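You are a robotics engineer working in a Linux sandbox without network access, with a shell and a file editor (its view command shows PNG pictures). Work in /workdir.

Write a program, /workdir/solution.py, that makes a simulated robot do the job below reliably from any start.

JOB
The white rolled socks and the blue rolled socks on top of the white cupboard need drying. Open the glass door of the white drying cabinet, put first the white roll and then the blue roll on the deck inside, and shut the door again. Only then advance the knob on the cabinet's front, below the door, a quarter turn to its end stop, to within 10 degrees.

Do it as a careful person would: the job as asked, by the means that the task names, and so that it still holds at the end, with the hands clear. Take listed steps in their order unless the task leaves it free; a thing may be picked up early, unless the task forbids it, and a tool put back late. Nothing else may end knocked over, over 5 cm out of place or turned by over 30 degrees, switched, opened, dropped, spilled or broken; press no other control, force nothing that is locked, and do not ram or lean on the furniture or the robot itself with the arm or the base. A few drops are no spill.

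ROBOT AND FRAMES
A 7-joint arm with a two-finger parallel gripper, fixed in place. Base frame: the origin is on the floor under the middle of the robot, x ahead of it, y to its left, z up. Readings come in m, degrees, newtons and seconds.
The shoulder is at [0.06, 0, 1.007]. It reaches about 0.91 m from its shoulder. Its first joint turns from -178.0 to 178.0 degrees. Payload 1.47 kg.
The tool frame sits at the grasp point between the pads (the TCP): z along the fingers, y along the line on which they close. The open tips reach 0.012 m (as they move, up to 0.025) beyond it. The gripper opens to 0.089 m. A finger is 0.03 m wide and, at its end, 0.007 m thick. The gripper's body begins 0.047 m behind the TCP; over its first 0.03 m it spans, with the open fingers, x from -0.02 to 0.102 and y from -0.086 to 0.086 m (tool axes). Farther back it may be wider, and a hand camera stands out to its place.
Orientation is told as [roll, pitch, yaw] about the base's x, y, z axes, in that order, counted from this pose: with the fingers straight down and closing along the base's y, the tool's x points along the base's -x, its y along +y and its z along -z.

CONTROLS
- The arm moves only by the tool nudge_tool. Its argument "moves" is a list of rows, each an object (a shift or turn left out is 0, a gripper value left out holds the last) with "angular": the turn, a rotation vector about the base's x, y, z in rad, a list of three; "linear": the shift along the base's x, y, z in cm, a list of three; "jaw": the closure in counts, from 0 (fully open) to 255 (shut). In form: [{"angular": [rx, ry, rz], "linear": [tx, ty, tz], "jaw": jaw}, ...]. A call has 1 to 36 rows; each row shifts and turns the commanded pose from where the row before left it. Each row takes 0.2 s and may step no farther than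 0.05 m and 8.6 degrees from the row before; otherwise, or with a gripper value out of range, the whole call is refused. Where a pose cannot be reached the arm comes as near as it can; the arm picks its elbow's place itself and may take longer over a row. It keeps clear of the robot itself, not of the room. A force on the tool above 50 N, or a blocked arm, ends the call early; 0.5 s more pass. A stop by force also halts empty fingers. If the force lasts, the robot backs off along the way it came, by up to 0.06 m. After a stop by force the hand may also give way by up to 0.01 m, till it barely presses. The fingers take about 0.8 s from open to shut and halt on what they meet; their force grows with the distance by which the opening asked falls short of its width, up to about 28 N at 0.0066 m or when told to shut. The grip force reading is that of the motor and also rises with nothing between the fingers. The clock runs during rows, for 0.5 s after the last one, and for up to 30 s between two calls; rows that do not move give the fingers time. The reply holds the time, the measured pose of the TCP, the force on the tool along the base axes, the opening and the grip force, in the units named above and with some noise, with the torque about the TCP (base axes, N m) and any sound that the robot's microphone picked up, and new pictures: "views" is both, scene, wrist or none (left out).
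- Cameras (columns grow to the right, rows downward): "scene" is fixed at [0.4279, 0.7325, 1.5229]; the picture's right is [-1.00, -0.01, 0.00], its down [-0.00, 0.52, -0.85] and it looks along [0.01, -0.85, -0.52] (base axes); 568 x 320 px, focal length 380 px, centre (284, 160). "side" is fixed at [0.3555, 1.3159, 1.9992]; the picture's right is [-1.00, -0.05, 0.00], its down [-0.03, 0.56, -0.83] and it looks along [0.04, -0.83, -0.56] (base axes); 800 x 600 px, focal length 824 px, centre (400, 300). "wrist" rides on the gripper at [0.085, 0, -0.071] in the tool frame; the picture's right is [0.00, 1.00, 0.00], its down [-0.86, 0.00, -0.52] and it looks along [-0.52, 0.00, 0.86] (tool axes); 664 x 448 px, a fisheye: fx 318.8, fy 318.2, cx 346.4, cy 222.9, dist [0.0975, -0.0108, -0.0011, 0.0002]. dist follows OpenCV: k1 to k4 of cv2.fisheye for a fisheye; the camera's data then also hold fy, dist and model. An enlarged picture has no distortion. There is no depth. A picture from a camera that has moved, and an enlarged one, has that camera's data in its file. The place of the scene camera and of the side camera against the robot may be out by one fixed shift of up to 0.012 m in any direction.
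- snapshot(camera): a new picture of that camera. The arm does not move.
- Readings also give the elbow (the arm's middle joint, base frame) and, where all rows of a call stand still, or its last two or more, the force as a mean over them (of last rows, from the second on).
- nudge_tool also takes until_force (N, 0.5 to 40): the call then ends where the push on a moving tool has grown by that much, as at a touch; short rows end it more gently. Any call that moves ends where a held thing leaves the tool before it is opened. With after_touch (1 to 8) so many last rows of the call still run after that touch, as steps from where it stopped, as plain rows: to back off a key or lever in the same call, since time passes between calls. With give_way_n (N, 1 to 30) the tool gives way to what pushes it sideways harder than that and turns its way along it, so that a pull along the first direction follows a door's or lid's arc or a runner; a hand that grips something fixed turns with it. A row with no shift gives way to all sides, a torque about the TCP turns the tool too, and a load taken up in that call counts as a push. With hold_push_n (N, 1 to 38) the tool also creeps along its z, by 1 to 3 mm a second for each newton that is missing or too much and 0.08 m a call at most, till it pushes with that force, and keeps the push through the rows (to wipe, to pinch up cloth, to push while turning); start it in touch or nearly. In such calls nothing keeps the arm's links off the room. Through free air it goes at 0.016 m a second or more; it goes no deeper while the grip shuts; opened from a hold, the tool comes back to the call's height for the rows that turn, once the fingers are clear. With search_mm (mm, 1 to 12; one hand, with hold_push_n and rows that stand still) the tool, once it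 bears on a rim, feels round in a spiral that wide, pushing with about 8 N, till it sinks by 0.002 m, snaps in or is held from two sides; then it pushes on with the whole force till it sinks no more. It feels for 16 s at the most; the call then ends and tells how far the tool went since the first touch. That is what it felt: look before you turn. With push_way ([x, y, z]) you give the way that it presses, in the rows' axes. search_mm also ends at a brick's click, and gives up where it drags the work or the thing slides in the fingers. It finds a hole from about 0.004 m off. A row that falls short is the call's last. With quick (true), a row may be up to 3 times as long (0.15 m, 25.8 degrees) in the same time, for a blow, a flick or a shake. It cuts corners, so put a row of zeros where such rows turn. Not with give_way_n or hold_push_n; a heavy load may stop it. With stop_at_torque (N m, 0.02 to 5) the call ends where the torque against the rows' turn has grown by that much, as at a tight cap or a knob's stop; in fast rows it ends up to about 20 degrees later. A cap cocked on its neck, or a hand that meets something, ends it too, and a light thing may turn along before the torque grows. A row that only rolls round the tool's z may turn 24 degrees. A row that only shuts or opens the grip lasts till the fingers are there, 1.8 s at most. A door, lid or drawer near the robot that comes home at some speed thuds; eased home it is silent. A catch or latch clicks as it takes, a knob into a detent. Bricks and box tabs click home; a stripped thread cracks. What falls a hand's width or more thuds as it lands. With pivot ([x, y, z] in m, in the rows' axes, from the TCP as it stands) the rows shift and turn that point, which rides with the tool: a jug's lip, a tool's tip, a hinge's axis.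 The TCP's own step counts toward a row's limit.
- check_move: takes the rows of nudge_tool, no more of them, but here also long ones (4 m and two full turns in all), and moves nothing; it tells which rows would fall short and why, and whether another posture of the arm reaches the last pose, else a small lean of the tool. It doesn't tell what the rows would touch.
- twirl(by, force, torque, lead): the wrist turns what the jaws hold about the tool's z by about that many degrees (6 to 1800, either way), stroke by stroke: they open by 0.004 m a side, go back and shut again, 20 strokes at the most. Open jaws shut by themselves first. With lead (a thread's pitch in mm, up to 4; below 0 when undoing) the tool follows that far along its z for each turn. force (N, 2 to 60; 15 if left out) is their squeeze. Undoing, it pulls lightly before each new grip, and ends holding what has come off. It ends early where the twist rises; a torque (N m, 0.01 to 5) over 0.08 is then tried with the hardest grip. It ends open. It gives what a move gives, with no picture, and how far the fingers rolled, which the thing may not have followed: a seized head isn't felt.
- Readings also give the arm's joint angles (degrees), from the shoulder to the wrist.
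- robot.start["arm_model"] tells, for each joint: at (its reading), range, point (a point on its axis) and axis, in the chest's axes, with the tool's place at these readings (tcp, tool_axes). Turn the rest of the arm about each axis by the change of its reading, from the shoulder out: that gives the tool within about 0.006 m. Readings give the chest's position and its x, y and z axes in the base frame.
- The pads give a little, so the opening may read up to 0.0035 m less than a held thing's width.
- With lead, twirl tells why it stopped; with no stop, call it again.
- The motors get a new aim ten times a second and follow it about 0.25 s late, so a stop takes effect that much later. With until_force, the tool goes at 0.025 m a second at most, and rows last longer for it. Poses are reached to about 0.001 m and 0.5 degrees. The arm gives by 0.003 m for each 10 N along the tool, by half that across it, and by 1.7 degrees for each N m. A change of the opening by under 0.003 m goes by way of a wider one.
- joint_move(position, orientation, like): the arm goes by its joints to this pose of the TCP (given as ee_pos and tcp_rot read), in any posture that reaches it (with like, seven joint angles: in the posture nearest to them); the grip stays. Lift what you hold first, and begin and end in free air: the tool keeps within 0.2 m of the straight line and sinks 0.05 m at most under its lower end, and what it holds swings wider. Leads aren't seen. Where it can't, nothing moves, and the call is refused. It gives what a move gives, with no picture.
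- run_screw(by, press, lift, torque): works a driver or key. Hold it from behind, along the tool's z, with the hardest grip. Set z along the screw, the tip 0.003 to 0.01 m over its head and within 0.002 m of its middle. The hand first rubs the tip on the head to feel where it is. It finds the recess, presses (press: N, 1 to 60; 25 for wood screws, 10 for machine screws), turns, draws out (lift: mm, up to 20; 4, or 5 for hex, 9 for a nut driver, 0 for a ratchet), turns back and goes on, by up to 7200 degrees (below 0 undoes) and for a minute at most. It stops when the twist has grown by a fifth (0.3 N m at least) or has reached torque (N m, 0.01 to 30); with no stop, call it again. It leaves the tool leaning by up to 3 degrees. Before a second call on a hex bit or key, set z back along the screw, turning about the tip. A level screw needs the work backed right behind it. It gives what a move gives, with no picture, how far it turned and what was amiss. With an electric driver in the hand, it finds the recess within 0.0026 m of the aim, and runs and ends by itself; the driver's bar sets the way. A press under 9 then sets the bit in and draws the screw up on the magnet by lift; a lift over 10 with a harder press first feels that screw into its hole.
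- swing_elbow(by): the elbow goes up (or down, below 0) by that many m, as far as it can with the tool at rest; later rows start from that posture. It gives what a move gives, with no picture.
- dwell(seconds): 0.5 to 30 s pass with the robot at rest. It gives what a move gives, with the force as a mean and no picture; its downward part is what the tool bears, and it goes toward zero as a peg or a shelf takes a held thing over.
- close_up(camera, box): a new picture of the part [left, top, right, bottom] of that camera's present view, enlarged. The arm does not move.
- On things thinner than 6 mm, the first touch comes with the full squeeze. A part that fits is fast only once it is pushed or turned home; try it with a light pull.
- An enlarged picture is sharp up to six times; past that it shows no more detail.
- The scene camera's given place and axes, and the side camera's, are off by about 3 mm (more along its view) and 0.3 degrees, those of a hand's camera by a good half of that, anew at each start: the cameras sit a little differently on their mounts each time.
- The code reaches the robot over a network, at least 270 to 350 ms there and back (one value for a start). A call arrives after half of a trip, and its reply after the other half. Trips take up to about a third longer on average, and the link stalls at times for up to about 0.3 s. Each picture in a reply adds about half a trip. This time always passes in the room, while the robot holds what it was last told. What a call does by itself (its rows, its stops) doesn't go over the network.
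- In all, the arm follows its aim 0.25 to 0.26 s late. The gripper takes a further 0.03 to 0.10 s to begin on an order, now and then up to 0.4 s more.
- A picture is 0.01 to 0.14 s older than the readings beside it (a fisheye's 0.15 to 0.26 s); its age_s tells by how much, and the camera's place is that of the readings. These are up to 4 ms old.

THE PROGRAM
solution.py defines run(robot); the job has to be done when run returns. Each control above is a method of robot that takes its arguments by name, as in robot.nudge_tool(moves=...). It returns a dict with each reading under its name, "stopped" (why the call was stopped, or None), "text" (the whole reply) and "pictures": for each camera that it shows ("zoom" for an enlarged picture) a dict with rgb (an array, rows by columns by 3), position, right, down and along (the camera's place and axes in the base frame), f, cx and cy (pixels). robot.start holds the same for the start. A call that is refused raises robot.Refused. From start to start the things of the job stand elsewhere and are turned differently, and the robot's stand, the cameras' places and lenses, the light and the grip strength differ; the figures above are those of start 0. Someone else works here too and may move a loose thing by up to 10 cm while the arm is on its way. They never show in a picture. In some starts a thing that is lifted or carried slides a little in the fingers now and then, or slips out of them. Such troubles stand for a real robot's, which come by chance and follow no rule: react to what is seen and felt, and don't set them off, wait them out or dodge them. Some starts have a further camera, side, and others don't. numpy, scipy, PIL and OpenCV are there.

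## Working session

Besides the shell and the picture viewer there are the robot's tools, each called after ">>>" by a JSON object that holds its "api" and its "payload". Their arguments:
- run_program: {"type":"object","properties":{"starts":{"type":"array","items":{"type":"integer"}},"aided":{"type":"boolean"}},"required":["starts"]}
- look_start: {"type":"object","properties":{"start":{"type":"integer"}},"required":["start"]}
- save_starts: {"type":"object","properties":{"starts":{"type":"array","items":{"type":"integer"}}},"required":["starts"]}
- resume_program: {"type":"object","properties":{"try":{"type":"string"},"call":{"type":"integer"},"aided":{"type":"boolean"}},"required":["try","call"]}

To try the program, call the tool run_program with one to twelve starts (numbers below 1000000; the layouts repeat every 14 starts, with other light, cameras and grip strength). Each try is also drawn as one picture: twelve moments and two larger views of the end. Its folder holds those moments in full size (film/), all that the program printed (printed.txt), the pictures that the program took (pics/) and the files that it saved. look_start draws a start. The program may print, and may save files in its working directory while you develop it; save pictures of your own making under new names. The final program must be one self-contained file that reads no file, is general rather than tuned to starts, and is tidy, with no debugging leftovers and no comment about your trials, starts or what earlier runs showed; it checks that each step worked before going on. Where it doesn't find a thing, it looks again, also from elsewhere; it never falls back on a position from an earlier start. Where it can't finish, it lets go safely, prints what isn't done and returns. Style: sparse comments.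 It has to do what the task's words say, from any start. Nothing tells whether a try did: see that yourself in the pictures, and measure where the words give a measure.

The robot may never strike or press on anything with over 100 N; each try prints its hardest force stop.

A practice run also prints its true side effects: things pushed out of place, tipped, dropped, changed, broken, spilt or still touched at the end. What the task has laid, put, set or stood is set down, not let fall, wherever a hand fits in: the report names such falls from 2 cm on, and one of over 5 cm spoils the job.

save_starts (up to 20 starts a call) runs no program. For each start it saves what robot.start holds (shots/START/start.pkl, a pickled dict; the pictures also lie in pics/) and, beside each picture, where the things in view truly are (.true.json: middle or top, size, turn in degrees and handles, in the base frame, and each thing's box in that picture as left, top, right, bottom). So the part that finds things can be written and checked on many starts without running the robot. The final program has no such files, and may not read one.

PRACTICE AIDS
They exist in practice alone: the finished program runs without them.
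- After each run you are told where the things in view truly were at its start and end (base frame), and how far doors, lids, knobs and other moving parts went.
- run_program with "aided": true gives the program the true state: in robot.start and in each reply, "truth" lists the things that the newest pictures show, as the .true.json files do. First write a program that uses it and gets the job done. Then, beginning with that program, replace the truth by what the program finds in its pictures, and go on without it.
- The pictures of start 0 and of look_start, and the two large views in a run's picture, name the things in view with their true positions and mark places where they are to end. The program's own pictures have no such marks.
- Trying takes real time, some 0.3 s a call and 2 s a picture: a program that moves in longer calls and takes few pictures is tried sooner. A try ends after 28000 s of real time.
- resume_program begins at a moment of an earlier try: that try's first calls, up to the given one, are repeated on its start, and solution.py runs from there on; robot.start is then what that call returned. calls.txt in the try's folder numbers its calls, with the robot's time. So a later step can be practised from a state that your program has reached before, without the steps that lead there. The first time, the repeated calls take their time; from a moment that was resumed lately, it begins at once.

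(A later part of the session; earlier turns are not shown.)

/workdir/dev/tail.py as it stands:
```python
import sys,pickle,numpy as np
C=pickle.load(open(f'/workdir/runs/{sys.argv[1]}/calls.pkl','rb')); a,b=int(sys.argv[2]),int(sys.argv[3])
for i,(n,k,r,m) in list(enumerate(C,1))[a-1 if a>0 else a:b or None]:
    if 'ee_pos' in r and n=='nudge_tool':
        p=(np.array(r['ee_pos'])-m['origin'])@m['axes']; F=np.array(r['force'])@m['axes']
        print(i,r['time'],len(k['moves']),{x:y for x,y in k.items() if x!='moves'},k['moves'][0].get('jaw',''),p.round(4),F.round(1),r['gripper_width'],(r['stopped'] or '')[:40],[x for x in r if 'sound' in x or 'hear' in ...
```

>>> {"api": "run_program", "payload": {"starts": [6,20,34,48,62,76], "aided": true}}

```text
start 6: the program ran to its end; ended at 106 s after 49 calls; force stops 0; side effects: none; picture: runs/015_start6/film.png
truly, at the start (base frame, m): shoe dryer door middle [0.836, 0.225, 0.985], turned to 0.0 degrees (shut 0.0, open 110.0); rolled socks middle [0.775, 0.544, 0.83], turned 95.0 degrees; rolled socks middle [0.501, 0.551, 0.83], turned -41.0 degrees; shoe dryer knob middle [0.869, 0.172, 0.829], turned to 0.0 degrees (shut 0.0, open 90.0)
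truly, at the end (base frame, m): shoe dryer door middle [0.836, 0.225, 0.985], turned to 0.0 degrees (shut 0.0, open 110.0); rolled socks middle [0.69, 0.544, 0.83], turned 87.0 degrees; rolled socks middle [0.501, 0.551, 0.83], turned -41.0 degrees; shoe dryer knob middle [0.869, 0.172, 0.829], turned to 0.0 degrees (shut 0.0, open 90.0); shoe drying cabinet cord middle [0.873, 0.687, 0.825]; shoe drying cabinet plug middle [0.882, 0.77, 0.95], turned -45.0 degrees; shoe drying cabinet middle [0.956, 0.362, 0.951], turned -45.0 degrees; rinsing bowl middle [0.622, 0.835, 0.853], turned -45.0 degrees; brown polish lid middle [0.384, 0.697, 0.819], turned -45.0 degrees; brown shoe polish tin middle [0.384, 0.697, 0.81], turned -45.0 degrees; shoe dryer fan middle [1.073, 0.48, 1.032], turned to -0.0 degrees (shut 0.0, open 360.0); nail brush middle [0.424, 0.806, 0.817], turned -51.0 degrees; top right shoe care cupboard drawer middle [0.924, 0.302, 0.63], slid to 0.0 (shut 0.0, open 0.348)
truly, parts that move: shoe dryer door turns from 0 (shut) to 110 (open) degrees: 0 at the start, 0 to 0 on the way, 0 at the end; shoe dryer knob turns from 0 (shut) to 90 (open) degrees: 0 at the start, 0 to 0 on the way, 0 at the end; top right shoe care cupboard drawer slides from 0 (shut) to 348 (open) mm: 0 at the start, 0 to 0 on the way, 0 at the end; shoe dryer fan turns from 0 (shut) to 360 (open) degrees: -0 at the start, -0 to -0 on the way, -0 at the end; top left shoe care cupboard drawer slides from 0 (shut) to 348 (open) mm: 0 at the start, 0 to 0 on the way, 0 at the end
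variant 0 0.03 0 0 /workdir/runs/015_start6
{'s': array([-0.023]), 'b': array([0.03])} z [ 0.826 -0.478 -0.299] down False [ 0.    -0.001  0.011] [-0.354  0.354 -0.3  ]
    [-0.354 -1.485  3.6  ] [0.18  0.093 0.828] 49 (19, [0.085, 0.07, 0.059], [0.789, 0.868])
    [ 0.636 -1.202  5.7  ] [0.173 0.1   0.827] 49 (38, [0.085, 0.07, 0.059], [0.782, 0.872])
    [ 0.283 -0.99   4.4  ] [0.165 0.106 0.828] 49 (61, [0.085, 0.07, 0.059], [0.783, 0.873])
 -> [0.189 0.086 0.83 ] 49 0.916
{'s': array([-0.015]), 'b': array([0.026])} z [ 0.836 -0.319 -0.447] down False [-0.    -0.001  0.012] [ 0.495 -0.495  1.1  ]
    [ 0.354 -1.202 -0.5  ] [0.174 0.102 0.83 ] 48 (0, [0.085, 0.07, 0.059], [0.8, 0.859])
    [-0.    -0.141  1.9  ] [0.166 0.108 0.828] 48 (17, [0.085, 0.07, 0.059], [0.79, 0.867])
    [ 0.283 -1.273  3.6  ] [0.16  0.115 0.827] 48 (35, [0.085, 0.07, 0.059], [0.783, 0.872])
 -> [0.172 0.104 0.83 ] 48 0.898
{'s': array([-0.013]), 'b': array([0.03])} z [ 0.854 -0.33  -0.402] down False [0.001 0.    0.01 ] [-0.919  0.071 -0.2  ]
    [ 0.495 -0.778  0.7  ] [0.158 0.116 0.829] 47 (0, [0.085, 0.07, 0.059], [0.799, 0.859])
    [-0.    -0.283 -0.2  ] [0.143 0.132 0.829] 43 (0, [0.085, 0.07, 0.059], [0.8, 0.859])
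    [0.283 0.707 0.4  ] [0.128 0.146 0.83 ] 42 (0, [0.085, 0.07, 0.059], [0.8, 0.859])
 -> [0.128 0.146 0.83 ] 42 0.851
177

start 20: the program ran to its end; ended at 84 s after 45 calls; force stops 0; side effects: none; picture: runs/015_start20/film.png
truly, at the start (base frame, m): shoe dryer door middle [0.836, 0.225, 0.985], turned to 0.0 degrees (shut 0.0, open 110.0); rolled socks middle [0.775, 0.544, 0.83], turned 95.0 degrees; shoe dryer top [0.953, 0.36, 0.864], turned -45.0 degrees; rolled socks middle [0.501, 0.551, 0.83], turned -41.0 degrees; shoe dryer knob middle [0.869, 0.172, 0.829], turned to 0.0 degrees (shut 0.0, open 90.0)
truly, at the end (base frame, m): shoe dryer door middle [0.836, 0.225, 0.985], turned to 0.0 degrees (shut 0.0, open 110.0); rolled socks middle [0.697, 0.516, 0.83], turned 55.0 degrees; shoe dryer top [0.953, 0.36, 0.864], turned -45.0 degrees; rolled socks middle [0.501, 0.551, 0.83], turned -41.0 degrees; shoe dryer knob middle [0.869, 0.172, 0.829], turned to 0.0 degrees (shut 0.0, open 90.0); shoe drying cabinet middle [0.956, 0.362, 0.951], turned -45.0 degrees; shoe drying cabinet cord middle [0.873, 0.687, 0.825]; shoe drying cabinet plug middle [0.882, 0.77, 0.95], turned -45.0 degrees; brown shoe polish tin middle [0.384, 0.697, 0.81], turned -45.0 degrees; rinsing bowl middle [0.622, 0.835, 0.853], turned -45.0 degrees; top right shoe care cupboard drawer middle [0.924, 0.302, 0.63], slid to 0.0 (shut 0.0, open 0.348); shoe dryer fan middle [1.073, 0.48, 1.032], turned to -0.0 degrees (shut 0.0, open 360.0); nail brush middle [0.424, 0.806, 0.817], turned -51.0 degrees
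truly, parts that move: shoe dryer door turns from 0 (shut) to 110 (open) degrees: 0 at the start, 0 to 0 on the way, 0 at the end; shoe dryer knob turns from 0 (shut) to 90 (open) degrees: 0 at the start, 0 to 0 on the way, 0 at the end; top right shoe care cupboard drawer slides from 0 (shut) to 348 (open) mm: 0 at the start, 0 to 0 on the way, 0 at the end; shoe dryer fan turns from 0 (shut) to 360 (open) degrees: -0 at the start, -0 to -0 on the way, -0 at the end
variant 1 0.03 0 1 /workdir/runs/015_start20
{'s': array([-0.018]), 'b': array([0.028])} z [ 0.812 -0.427 -0.397] down False [-0.     0.     0.012] [ 0.283 -0.283  0.   ]
    [ 0.071 -0.636 -0.7  ] [0.172 0.095 0.83 ] 43 (0, [0.085, 0.07, 0.059], [0.8, 0.86])
    [-0.283 -0.283  0.4  ] [0.157 0.105 0.83 ] 38 (2, [0.085, 0.07, 0.059], [0.799, 0.861])
    [ 0.141 -0.283  1.2  ] [0.154 0.103 0.829] 34 (0, [0.085, 0.07, 0.059], [0.799, 0.859])
 -> [0.154 0.103 0.83 ] 34 0.881
{'s': array([-0.014]), 'b': array([0.03])} z [ 0.823 -0.341 -0.454] down False [0.001 0.001 0.011] [0.    0.141 0.7  ]
    [-0.424 -0.141  0.7  ] [0.144 0.108 0.829] 31 (0, [0.085, 0.07, 0.059], [0.8, 0.859])
    [ 0.212 -0.778  1.2  ] [0.131 0.115 0.829] 27 (0, [0.085, 0.07, 0.059], [0.799, 0.859])
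    [ 0.495 -0.354  1.4  ] [0.122 0.117 0.829] 19 (0, [0.085, 0.07, 0.059], [0.799, 0.859])
 -> [0.122 0.117 0.83 ] 19 0.848
{'s': array([-0.015]), 'b': array([0.03])} z [ 0.839 -0.256 -0.48 ] down False [ 0.001 -0.     0.01 ] [-0.141  0.566 -1.1  ]
    [ 0.354 -0.212  0.   ] [0.114 0.122 0.83 ] 10 (0, [0.085, 0.07, 0.059], [0.8, 0.859])
    [-0.071 -0.778  1.   ] [0.113 0.122 0.83 ] 10 (0, [0.085, 0.07, 0.059], [0.8, 0.859])
    [-0.354  0.212  0.2  ] [0.113 0.122 0.83 ] 10 (0, [0.085, 0.07, 0.059], [0.8, 0.859])
 -> [0.113 0.122 0.83 ] 10 0.839
142

start 34: the program ran to its end; ended at 84 s after 45 calls; force stops 0; side effects: none; picture: runs/015_start34/film.png
truly, at the start (base frame, m): shoe dryer door middle [0.836, 0.225, 0.985], turned to 0.0 degrees (shut 0.0, open 110.0); rolled socks middle [0.775, 0.544, 0.83], turned 95.0 degrees; shoe dryer top [0.953, 0.36, 0.864], turned -45.0 degrees; rolled socks middle [0.501, 0.551, 0.83], turned -41.0 degrees; shoe dryer knob middle [0.869, 0.172, 0.829], turned to 0.0 degrees (shut 0.0, open 90.0)
truly, at the end (base frame, m): shoe dryer door middle [0.836, 0.225, 0.985], turned to 0.0 degrees (shut 0.0, open 110.0); rolled socks middle [0.775, 0.545, 0.83], turned 95.0 degrees; shoe dryer top [0.953, 0.36, 0.864], turned -45.0 degrees; rolled socks middle [0.501, 0.551, 0.83], turned -41.0 degrees; shoe dryer knob middle [0.869, 0.172, 0.829], turned to 0.0 degrees (shut 0.0, open 90.0); shoe drying cabinet cord middle [0.873, 0.687, 0.825]; shoe drying cabinet plug middle [0.882, 0.77, 0.95], turned -45.0 degrees; shoe drying cabinet middle [0.956, 0.362, 0.951], turned -45.0 degrees; rinsing bowl middle [0.622, 0.835, 0.853], turned -45.0 degrees; brown polish lid middle [0.384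, 0.697, 0.819], turned -45.0 degrees; brown shoe polish tin middle [0.384, 0.697, 0.81], turned -45.0 degrees; nail brush middle [0.424, 0.806, 0.817], turned -51.0 degrees; top right shoe care cupboard drawer middle [0.924, 0.302, 0.63], slid to 0.0 (shut 0.0, open 0.348)
truly, parts that move: shoe dryer door turns from 0 (shut) to 110 (open) degrees: 0 at the start, 0 to 0 on the way, 0 at the end; shoe dryer knob turns from 0 (shut) to 90 (open) degrees: 0 at the start, 0 to 0 on the way, 0 at the end; top right shoe care cupboard drawer slides from 0 (shut) to 348 (open) mm: 0 at the start, 0 to 0 on the way, 0 at the end
variant 2 0.03 90 0 /workdir/runs/015_start34
{'s': array([-0.016]), 'b': array([0.013])} z [ 0.726 -0.515 -0.455] down False [-0.    -0.     0.019] [0.354 0.071 0.4  ]
    [ 0.071 -0.354 -0.4  ] [0.189 0.087 0.83 ] 50 (0, [0.085, 0.07, 0.059], [0.8, 0.859])
    [ 0.141  0.566 -1.2  ] [0.189 0.087 0.83 ] 50 (0, [0.085, 0.07, 0.059], [0.8, 0.859])
    [ 0.141 -0.283 -0.9  ] [0.189 0.087 0.83 ] 50 (0, [0.085, 0.07, 0.059], [0.8, 0.859])
 -> [0.189 0.087 0.83 ] 50 0.916
{'s': array([-0.014]), 'b': array([0.012])} z [ 0.739 -0.499 -0.454] down False [-0.    -0.     0.019] [-0.141 -0.424  0.5  ]
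    [0.99  0.141 0.6  ] [0.189 0.087 0.83 ] 50 (0, [0.085, 0.07, 0.059], [0.8, 0.859])
    [ 0.495  1.061 -1.1  ] [0.189 0.087 0.83 ] 50 (0, [0.085, 0.07, 0.059], [0.8, 0.859])
    [ 0.071  0.636 -0.9  ] [0.189 0.087 0.83 ] 50 (0, [0.085, 0.07, 0.059], [0.8, 0.859])
 -> [0.189 0.087 0.83 ] 50 0.916
{'s': array([-0.014]), 'b': array([0.011])} z [ 0.739 -0.485 -0.467] down False [ 0.001 -0.001  0.018] [-1.061 -0.354  0.1  ]
    [ 0.566 -0.424  1.3  ] [0.189 0.087 0.83 ] 50 (0, [0.085, 0.07, 0.059], [0.8, 0.859])
    [-0.141 -0.424 -0.3  ] [0.189 0.087 0.83 ] 50 (0, [0.085, 0.07, 0.059], [0.8, 0.859])
    [ 0.424 -0.141  0.2  ] [0.189 0.087 0.83 ] 50 (0, [0.085, 0.07, 0.059], [0.8, 0.859])
 -> [0.189 0.087 0.83 ] 50 0.916
135

start 48: the program ran to its end; ended at 78 s after 42 calls; force stops 0; side effects: none; picture: runs/015_start48/film.png
truly, at the start (base frame, m): shoe dryer door middle [0.836, 0.225, 0.985], turned to 0.0 degrees (shut 0.0, open 110.0); rolled socks middle [0.776, 0.544, 0.83], turned 95.0 degrees; rolled socks middle [0.501, 0.551, 0.83], turned -41.0 degrees; shoe dryer knob middle [0.869, 0.172, 0.829], turned to 0.0 degrees (shut 0.0, open 90.0); brown polish lid middle [0.385, 0.697, 0.819], turned -45.0 degrees; brown shoe polish tin middle [0.385, 0.697, 0.81], turned -45.0 degrees
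truly, at the end (base frame, m): shoe dryer door middle [0.836, 0.225, 0.985], turned to 0.0 degrees (shut 0.0, open 110.0); rolled socks middle [0.725, 0.543, 0.833], turned 88.0 degrees; rolled socks middle [0.501, 0.551, 0.83], turned -41.0 degrees; shoe dryer knob middle [0.869, 0.172, 0.829], turned to 0.0 degrees (shut 0.0, open 90.0); shoe drying cabinet cord middle [0.873, 0.687, 0.825]; shoe drying cabinet middle [0.956, 0.362, 0.951], turned -45.0 degrees; shoe drying cabinet plug middle [0.883, 0.769, 0.95], turned -45.0 degrees; rinsing bowl middle [0.622, 0.834, 0.853], turned -45.0 degrees; shoe dryer fan middle [1.073, 0.479, 1.032], turned to -0.0 degrees (shut 0.0, open 360.0); brown polish lid middle [0.385, 0.697, 0.819], turned -45.0 degrees; brown shoe polish tin middle [0.385, 0.697, 0.81], turned -45.0 degrees; top right shoe care cupboard drawer middle [0.924, 0.302, 0.63], slid to 0.0 (shut 0.0, open 0.348); nail brush middle [0.424, 0.806, 0.817], turned -51.0 degrees
truly, parts that move: shoe dryer door turns from 0 (shut) to 110 (open) degrees: 0 at the start, 0 to 0 on the way, 0 at the end; shoe dryer knob turns from 0 (shut) to 90 (open) degrees: 0 at the start, 0 to 0 on the way, 0 at the end; top right shoe care cupboard drawer slides from 0 (shut) to 348 (open) mm: 0 at the start, 0 to 0 on the way, 0 at the end; shoe dryer fan turns from 0 (shut) to 360 (open) degrees: -0 at the start, -0 to -0 on the way, -0 at the end
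variant 3 0.03 -90 0 /workdir/runs/015_start48
{'s': array([-0.022]), 'b': array([0.03])} z [ 0.851 -0.354 -0.389] down False [ 0.    -0.001  0.016] [0.071 0.212 0.7  ]
    [ 0.283 -0.283  1.8  ] [0.182 0.094 0.829] 48 (13, [0.085, 0.07, 0.059], [0.792, 0.866])
    [0.636 0.212 2.7  ] [0.173 0.1   0.83 ] 48 (33, [0.085, 0.07, 0.059], [0.785, 0.875])
    [ 0.141 -0.849  4.7  ] [0.165 0.107 0.83 ] 48 (54, [0.085, 0.07, 0.059], [0.784, 0.877])
 -> [0.186 0.088 0.83 ] 48 0.913
{'s': array([-0.026]), 'b': array([0.03])} z [ 0.795 -0.416 -0.442] down False [-0.     0.     0.015] [ 0.212 -0.071  0.6  ]
    [ 0.636 -0.212  2.7  ] [0.176 0.098 0.829] 46 (11, [0.085, 0.07, 0.059], [0.793, 0.866])
    [ 0.99 -0.99  2.8 ] [0.168 0.105 0.829] 46 (30, [0.085, 0.07, 0.059], [0.784, 0.874])
    [0.495 1.202 2.8  ] [0.161 0.112 0.83 ] 46 (52, [0.085, 0.07, 0.059], [0.783, 0.877])
 -> [0.18  0.095 0.83 ] 46 0.906
{'s': array([-0.021]), 'b': array([0.03])} z [ 0.739 -0.389 -0.55 ] down False [0.    0.    0.014] [-0.495  0.212  0.1  ]
    [ 0.212 -0.495  2.3  ] [0.169 0.105 0.829] 43 (3, [0.085, 0.07, 0.059], [0.798, 0.861])
    [ 0.566 -0.141  1.9  ] [0.162 0.112 0.828] 43 (21, [0.085, 0.07, 0.059], [0.788, 0.869])
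    [0.071 0.212 2.7  ] [0.154 0.122 0.828] 43 (45, [0.085, 0.07, 0.059], [0.783, 0.874])
 -> [0.153 0.122 0.833] 43 0.876
141

start 62: the program ran to its end; ended at 91 s after 46 calls; force stops 0; side effects: none; picture: runs/015_start62/film.png
truly, at the start (base frame, m): shoe dryer door middle [0.836, 0.225, 0.985], turned to 0.0 degrees (shut 0.0, open 110.0); rolled socks middle [0.775, 0.544, 0.83], turned 95.0 degrees; rolled socks middle [0.501, 0.551, 0.83], turned -41.0 degrees; shoe dryer knob middle [0.869, 0.172, 0.829], turned to 0.0 degrees (shut 0.0, open 90.0)
truly, at the end (base frame, m): shoe dryer door middle [0.836, 0.225, 0.985], turned to 0.0 degrees (shut 0.0, open 110.0); rolled socks middle [0.774, 0.545, 0.83], turned 95.0 degrees; rolled socks middle [0.501, 0.551, 0.83], turned -41.0 degrees; shoe dryer knob middle [0.869, 0.172, 0.829], turned to 0.0 degrees (shut 0.0, open 90.0); shoe drying cabinet cord middle [0.873, 0.687, 0.825]; shoe drying cabinet plug middle [0.882, 0.77, 0.95], turned -45.0 degrees; shoe drying cabinet middle [0.956, 0.362, 0.951], turned -45.0 degrees; rinsing bowl middle [0.622, 0.835, 0.853], turned -45.0 degrees; shoe dryer fan middle [1.073, 0.48, 1.032], turned to -0.0 degrees (shut 0.0, open 360.0); brown polish lid middle [0.384, 0.697, 0.819], turned -45.0 degrees; brown shoe polish tin middle [0.384, 0.697, 0.81], turned -45.0 degrees; nail brush middle [0.424, 0.806, 0.817], turned -51.0 degrees; top right shoe care cupboard drawer middle [0.924, 0.302, 0.63], slid to 0.0 (shut 0.0, open 0.348)
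truly, parts that move: shoe dryer door turns from 0 (shut) to 110 (open) degrees: 0 at the start, 0 to 0 on the way, 0 at the end; shoe dryer knob turns from 0 (shut) to 90 (open) degrees: 0 at the start, 0 to 0 on the way, 0 at the end; top right shoe care cupboard drawer slides from 0 (shut) to 348 (open) mm: 0 at the start, 0 to 0 on the way, 0 at the end; shoe dryer fan turns from 0 (shut) to 360 (open) degrees: -0 at the start, -0 to -0 on the way, -0 at the end
variant 4 0.018 0 0 /workdir/runs/015_start62
{'s': array([-0.016]), 'b': array([0.016])} z [ 0.792 -0.446 -0.416] down False [-0.002 -0.001  0.016] [ 0.071 -0.495  0.5  ]
    [ 0.849 -0.141  0.6  ] [0.189 0.087 0.83 ] 50 (0, [0.085, 0.07, 0.059], [0.8, 0.859])
    [0.354 0.636 0.8  ] [0.189 0.087 0.83 ] 50 (0, [0.085, 0.07, 0.059], [0.8, 0.859])
    [0.071 0.354 0.5  ] [0.189 0.087 0.83 ] 50 (0, [0.085, 0.07, 0.059], [0.8, 0.859])
 -> [0.189 0.087 0.83 ] 50 0.916
{'s': array([-0.015]), 'b': array([0.017])} z [ 0.798 -0.426 -0.426] down False [0.    0.    0.016] [-0.141 -0.283  0.9  ]
    [0.141 0.424 0.4  ] [0.181 0.093 0.829] 50 (19, [0.085, 0.07, 0.059], [0.79, 0.869])
    [ 0.283 -0.141 -0.7  ] [0.183 0.091 0.831] 50 (13, [0.085, 0.07, 0.059], [0.794, 0.867])
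    [-0.283 -0.99  -0.9  ] [0.189 0.087 0.83 ] 50 (0, [0.085, 0.07, 0.059], [0.8, 0.859])
 -> [0.189 0.087 0.83 ] 50 0.916
{'s': array([-0.014]), 'b': array([0.018])} z [ 0.818 -0.406 -0.408] down False [ 0.    -0.001  0.015] [ 0.071 -0.354 -0.2  ]
    [ 0.071 -0.354  1.3  ] [0.182 0.093 0.829] 50 (17, [0.085, 0.07, 0.059], [0.79, 0.867])
    [-0.495 -1.202  2.6  ] [0.175 0.098 0.831] 50 (32, [0.085, 0.07, 0.059], [0.787, 0.874])
    [ 0.141 -0.283  0.5  ] [0.189 0.087 0.83 ] 50 (1, [0.085, 0.07, 0.059], [0.799, 0.86])
 -> [0.188 0.088 0.83 ] 50 0.916
158

start 76: the program ran to its end; ended at 78 s after 44 calls; force stops 0; side effects: none; picture: runs/015_start76/film.png
truly, at the start (base frame, m): shoe dryer door middle [0.836, 0.225, 0.985], turned to 0.0 degrees (shut 0.0, open 110.0); rolled socks middle [0.775, 0.544, 0.83], turned 95.0 degrees; rolled socks middle [0.501, 0.551, 0.83], turned -41.0 degrees; shoe dryer knob middle [0.869, 0.172, 0.829], turned to 0.0 degrees (shut 0.0, open 90.0)
truly, at the end (base frame, m): shoe dryer door middle [0.836, 0.225, 0.985], turned to 0.0 degrees (shut 0.0, open 110.0); rolled socks middle [0.655, 0.534, 0.83], turned 46.0 degrees; rolled socks middle [0.501, 0.551, 0.83], turned -41.0 degrees; shoe dryer knob middle [0.869, 0.172, 0.829], turned to 0.0 degrees (shut 0.0, open 90.0); shoe drying cabinet cord middle [0.873, 0.687, 0.825]; brown polish lid middle [0.384, 0.697, 0.819], turned -45.0 degrees; brown shoe polish tin middle [0.384, 0.697, 0.81], turned -45.0 degrees; rinsing bowl middle [0.622, 0.835, 0.853], turned -45.0 degrees; shoe drying cabinet middle [0.956, 0.362, 0.951], turned -45.0 degrees; shoe drying cabinet plug middle [0.882, 0.77, 0.95], turned -45.0 degrees;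 nail brush middle [0.424, 0.806, 0.817], turned -51.0 degrees; neutral polish lid middle [0.325, 0.768, 0.819], turned -45.0 degrees; neutral shoe polish tin middle [0.325, 0.768, 0.81], turned -45.0 degrees
truly, parts that move: shoe dryer door turns from 0 (shut) to 110 (open) degrees: 0 at the start, 0 to 0 on the way, 0 at the end; shoe dryer knob turns from 0 (shut) to 90 (open) degrees: 0 at the start, 0 to 0 on the way, 0 at the end; top right shoe care cupboard drawer slides from 0 (shut) to 348 (open) mm: 0 at the start, 0 to 0 on the way, 0 at the end; shoe dryer fan turns from 0 (shut) to 360 (open) degrees: -0 at the start, -0 to -0 on the way, -0 at the end
variant 5 0.03 0 2 /workdir/runs/015_start76
{'s': array([-0.019]), 'b': array([0.03])} z [ 0.843 -0.378 -0.384] down False [-0.001  0.001  0.011] [-0.212  0.495  1.2  ]
    [-0.636  0.636 -0.1  ] [0.173 0.096 0.83 ] 47 (0, [0.085, 0.07, 0.059], [0.8, 0.859])
    [-0.566 -0.424 -0.2  ] [0.159 0.104 0.83 ] 43 (0, [0.085, 0.07, 0.059], [0.8, 0.859])
    [ 0.071 -0.212 -0.1  ] [0.144 0.116 0.829] 38 (0, [0.085, 0.07, 0.059], [0.8, 0.859])
 -> [0.145 0.115 0.83 ] 38 0.87
{'s': array([-0.015]), 'b': array([0.03])} z [ 0.835 -0.243 -0.494] down False [0.001 0.001 0.011] [0.354 0.071 0.   ]
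    [0.707 0.707 0.9  ] [0.135 0.127 0.829] 35 (0, [0.085, 0.07, 0.059], [0.8, 0.859])
    [-0.849 -0.283  0.2  ] [0.12  0.143 0.83 ] 30 (0, [0.085, 0.07, 0.059], [0.8, 0.859])
    [ 0.283 -0.141 -0.1  ] [0.114 0.149 0.829] 19 (0, [0.085, 0.07, 0.059], [0.799, 0.859])
 -> [0.115 0.148 0.83 ] 19 0.838
{'s': array([-0.014]), 'b': array([0.03])} z [ 0.662 -0.231 -0.713] down False [-0.    -0.     0.012] [0.495 0.212 0.4  ]
    [ 0.212 -0.071 -0.1  ] [0.104 0.163 0.83 ] 10 (0, [0.085, 0.07, 0.059], [0.8, 0.86])
    [ 0.283 -1.556  2.3  ] [0.1   0.166 0.829] 6 (2, [0.085, 0.07, 0.059], [0.798, 0.86])
    [0.849 0.141 0.7  ] [0.096 0.164 0.83 ] 1 (0, [0.085, 0.07, 0.059], [0.8, 0.859])
 -> [0.096 0.164 0.83 ] 1 0.819
141
```

```bash
cd /workdir; sed -n '/swing_door 0 /,/turn_knob/p' runs/013_start8/log.txt | sed -E 's/\| roll.*//' | cut -c1-120; python dev/tail.py 013_start8 124 130; grep -E "cabinet|hinge|looking" runs/013_start8/log.txt runs/013_start14/log.txt | cut -c1-200
```

```text
swing_door 0 @ 98
  -> jaws 0.042 = 0.042 
  -> travel swinging = way q [-110   49  136  124  -48  113  -45]
  # 104 truth door 108.2 
  . door_angle 107.8 19.5
  -> see_door = True 
  -> jaws 0 = 0.010 
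  -> guide arr arr = True F [-2.397 -1.404  0.1  ]
  -> jaws 0.042 = 0.042 
  # 113 truth door 62.2 
  . door_angle 63.5 22.8
  -> see_door = False 
  -> jaws 0.042 = 0.042 
  -> travel swinging = way q [-141   78  133  148  -92   94   80]
  # 120 truth door 62.2 
  . door_angle 61.5 27.6
  -> see_door = True 
  -> jaws 0 = 0.010 
  # 127 t 349.6 F 12.3 w 0.01 None []
  -> guide arr arr = True F [-10.81   5.58   1.6 ]
  # 128 t 351.2 F 3.9 w 0.01 stopped in row 4: the force on the tool changed by as much as was asked; the commanded pose
  -> jaws 0.042 = 0.043 
  # 131 truth door 0.0 
  . door_angle -0.2 26.1
  -> see_door = True 
  -> jaws 0.042 = 0.043 
  -> travel swinging = way q [-108   75   68  100  -58  -19  -18]
  # 138 truth door 0.0 
  . door_angle -0.5 28.3
  -> see_door = True 
  -> jaws 0 = 0.010 
  # 141 t 389.3 F 12.0 w 0.0096 None []
  -> guide [[-0.052 -0.311  0.986]
 [-0.048 -0.312  0.986]] arr = True F [-9.514  7.282  0.8  ]
  # 142 t 390.8 F 3.1 w 0.0096 stopped in row 3: the force on the tool changed by as much as was asked; the commanded po
  -> jaws 0.042 = 0.043 
  # 145 truth door 0.0 
  . door_angle -1.2 29.7
  -> see_door = True 
  -> jaws 0.042 = 0.043 
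  -> travel swinging = way q [-113   87   81  103  -44   -6  -44]
  # 150 truth door 0.0 
  . door_angle -0.8 31.0
  -> see_door = True 
  -> jaws 0 = 0.010 
  -> guide [[-0.052 -0.312  0.986]
 [-0.048 -0.313  0.986]] arr = True F [-10.21    5.281   1.1  ]
  # 154 t 420.3 F 3.2 w 0.0097 stopped in row 4: the force on the tool changed by as much as was asked; the commanded po
  -> jaws 0.042 = 0.042 
  # 157 truth door 0.0 
  . door_angle -1.2 29.7
  -> see_door = True 
turn_knob @ 157
124 342.9 9 {}  [-0.2134 -0.2385  1.0032] [-2.9 -3.7  0.7] 0.01  []
125 345.5 9 {}  [-0.1487 -0.2823  1.0031] [-1.6 -2.6 -0.3] 0.01  []
126 348.2 9 {}  [-0.0725 -0.3093  1.0031] [-0.9 -2.2  1.8] 0.01  []
127 349.6 3 {}  [-0.0507 -0.3136  1.0033] [-10.8   5.6   1.6] 0.01  ['heard']
128 351.2 19 {'until_force': 5}  [-0.0507 -0.3136  1.0033] [-3.9  0.4  0.4] 0.01 stopped in row 4: the force on the tool  []
129 352.6 1 {} 134 [-0.0499 -0.3145  1.0025] [-0.3  0.1 -0.6] 0.0426  []
130 354.4 4 {}  [-0.0916 -0.3096  1.0466] [-0.2 -0.1 -0.6] 0.0426  []
runs/013_start8/log.txt:find_cabinet @ 0
runs/013_start8/log.txt:  . cabinet_guesses ((46.678 [ 0.644 -0.256  0.    -0.003]) (46.662 [ 0.644 -0.256  0.    -0.003]) (46.648 [ 0.644 -0.256  0.    -0.003]))
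runs/013_start8/log.txt:  -> travel looking = way q [ 34 -34 -72 136  40   0 -78]
runs/013_start8/log.txt:  . cabinet_pose ([ 0.649 -0.25   0.    -0.002] 47.477)
runs/013_start8/log.txt:-> find_cabinet = None hinge err [-0.005  0.     0.   ] yaw -0.11
runs/013_start8/log.txt:    -> travel looking = way q [  6 -11 -12 138  20  14 -28]
runs/013_start14/log.txt:find_cabinet @ 0
runs/013_start14/log.txt:  . cabinet_guesses ((66.724 [ 0.603 -0.207  0.    -0.001]) (66.701 [ 0.603 -0.207  0.    -0.   ]) (66.687 [ 0.603 -0.207  0.    -0.001]))
runs/013_start14/log.txt:  -> travel looking = way q [ -33    0  -36  124 -103  -48   71]
runs/013_start14/log.txt:  . cabinet_pose ([ 0.593 -0.198  0.    -0.001] 31.946)
runs/013_start14/log.txt:  -> travel looking = way q [ -32  -19  -23  139 -102  -17   84]
runs/013_start14/log.txt:  . cabinet_pose ([ 0.593 -0.172  0.    -0.002] 20.411)
runs/013_start14/log.txt:  -> travel looking = way q [ 32 -56 -80 130  -2  27 -65]
runs/013_start14/log.txt:  . cabinet_pose ([ 0.592 -0.198  0.    -0.   ] 37.861)
runs/013_start14/log.txt:-> find_cabinet = None hinge err [ 0.002 -0.002  0.   ] yaw -0.01
runs/013_start14/log.txt:    -> travel looking = way q [ 20 -20 -22 138  -6  26  -4]
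```

```bash
cd /workdir && sed -n '/^stow white/,/swing_door 0 /p' runs/013_start25/log.txt | sed -E 's/truth door [0-9.]+ \|//; s/\| knob.*//' | cut -c1-170 | grep -v "fit_roll"; tail -5 runs/013_start25/log.txt | cut -c1-200;  sed -n '/^prepare/,/^swing_door/p' runs/013_start14/log.txt | cut -c1-170
```

```text
stow white @ 41
  pick white ((18 40) 24) @ 41
    -> jaws 0.089 = 0.088 
    -> travel grasping m = way q [ 33  20 -20 155   7 -60   6]
    # 46  roll [0.029 0.343 0.83 ] 3 | roll [0.03  0.182 0.83 ] -26 
    -> see_roll white = True [0.028 0.338 0.83 ] 2
    # 49  roll [0.029 0.343 0.83 ] 3 | roll [0.03  0.182 0.83 ] -26 
    -> between_fingers white = True 
    -> jaws 0 = 0.043 
    . carried raw [-0.002 -0.     0.011][0.393 0.038 0.919]
  # 52  roll [0.034 0.34  0.888] 4 TOOL [ 0.001 -0.     0.017] axis [0.399 0.003 0.917] | roll [0.03  0.182 0.83 ] -26 
  -> pick = True load ([-0.002 -0.     0.011] [0.394 0.    0.919])
  set_down white Job @ 52
    # 55 t 156.7 F 3.7 w 0.0 stopped in row 13: the held thing left the tool; the commanded pose is now the measured one ['heard: thud']
    !! travel Slipped()
    !! set_down Slipped()
  -> jaws 0.089 = 0.089 
  find_roll white @ 56
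    # 57  roll [0.157 0.209 0.833] 6 | roll [0.03  0.182 0.83 ] -26 
    -> see_roll white = True [0.161 0.209 0.83 ] 6
  pick white ((18 40) 24) @ 58
    -> jaws 0.089 = 0.089 
    -> travel grasping m = way q [   4   21   -8  111 -106   11  109]
    # 63  roll [0.157 0.209 0.833] 6 | roll [0.03  0.182 0.83 ] -26 
    -> see_roll white = True [0.156 0.206 0.83 ] 6
    # 66  roll [0.157 0.209 0.833] 6 | roll [0.03  0.182 0.83 ] -26 
    -> between_fingers white = True 
    -> jaws 0 = 0.047 
    . carried raw [-0.013  0.003  0.005][ 0.601 -0.332  0.727]
  # 69  roll [0.167 0.206 0.891] -11 TOOL [-0.004  0.     0.011] axis [ 0.613 -0.054  0.788] | roll [0.03  0.182 0.83 ] -26 
  -> pick = True load ([-0.013  0.     0.005] [ 0.637 -0.     0.771])
  set_down white Job @ 69
    # 73  roll [-0.02  -0.233  0.918] -30 TOOL [-0.004  0.     0.011] axis [ 0.616 -0.001  0.787] | roll [0.03  0.182 0.83 ] -26 
    -> travel stowing m = way q [-54  30   6 111 -29 -14   6]
    # 75 t 211.1 F 0.7 w 0.0385 stopped in row 6: the force on the tool changed by as much as was asked; the commanded pose now lies on the row's line, as far along as th
    -> jaws 0.078 = 0.077 
  -> set_down = True 
  find_roll white @ 78
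    # 79  roll [ 0.093 -0.242  0.897] -18 | roll [0.03  0.182 0.83 ] -26 
    -> see_roll white = True [ 0.097 -0.246  0.893] -20
stow blue @ 80
  pick blue ((18 40) 24) @ 80
    -> jaws 0.089 = 0.089 
    -> travel grasping m = way q [ 15  22   6 142  59 -58 -23]
    # 88  roll [ 0.093 -0.242  0.897] -18 | roll [0.03  0.182 0.83 ] -26 
    -> see_roll blue = True [0.028 0.178 0.83 ] -26
    # 91  roll [ 0.093 -0.242  0.897] -18 | roll [0.03  0.182 0.83 ] -26 
    -> between_fingers blue = True 
    -> jaws 0 = 0.044 
    . carried raw [-0.    -0.     0.013][ 0.427 -0.048  0.903]
  # 94  roll [ 0.093 -0.242  0.897] -18 | roll [0.029 0.178 0.892] -29 TOOL [0.003 0.    0.016] axis [ 0.421 -0.004  0.907] 
  -> pick = True load ([-0.    -0.     0.013] [ 0.427 -0.     0.904])
  set_down blue Job @ 94
    # 102  roll [ 0.093 -0.242  0.897] -18 | roll [-0.028 -0.128  0.939] -9 TOOL [-0.003  0.001  0.017] axis [0.414 0.001 0.91 ] 
    -> travel stowing m = way q [-70  32  14 115 -73 -42  35]
    # 104 t 302.9 F 0.5 w 0.0396 stopped in row 3: the force on the tool changed by as much as was asked; the commanded pose now lies on the row's line, as far along as t
    -> jaws 0.078 = 0.078 
  -> set_down = True 
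  find_roll blue @ 107
    # 108  roll [ 0.093 -0.242  0.897] -18 | roll [ 0.109 -0.142  0.895] -9 
    -> see_roll blue = True [ 0.109 -0.146  0.893] -8
swing_door 0 @ 109
  # 157 truth door 0.0 | roll [ 0.093 -0.242  0.897] -18 | roll [ 0.109 -0.142  0.895] -9 | knob 90.0 | needle -0.0 | drawer 0.0
  -> see_knob = 1.585 
withdraw @ 158
  -> travel resting = way q [-96 -16  30  97   9  88  -5]
real 517 robot 458.7
prepare @ 11
  find_roll white @ 11
    -> travel looking = way q [ 20 -20 -22 138  -6  26  -4]
    # 14 truth door 0.0 | roll [0.011 0.326 0.83 ] 43 | roll [0.065 0.196 0.83 ] -45 | knob 0.0
    . fit_roll ([0.011 0.322 0.83 ] 0.752 0.972 1.029)
    -> see_roll white = True [0.011 0.322 0.83 ] 43
  find_roll blue @ 15
    # 16 truth door 0.0 | roll [0.011 0.326 0.83 ] 43 | roll [0.065 0.196 0.83 ] -45 | knob 0.0
    . fit_roll ([0.06  0.193 0.83 ] -0.785 0.984 1.013)
    -> see_roll blue = True [0.06  0.193 0.83 ] -45
swing_door 1.850 @ 17
```

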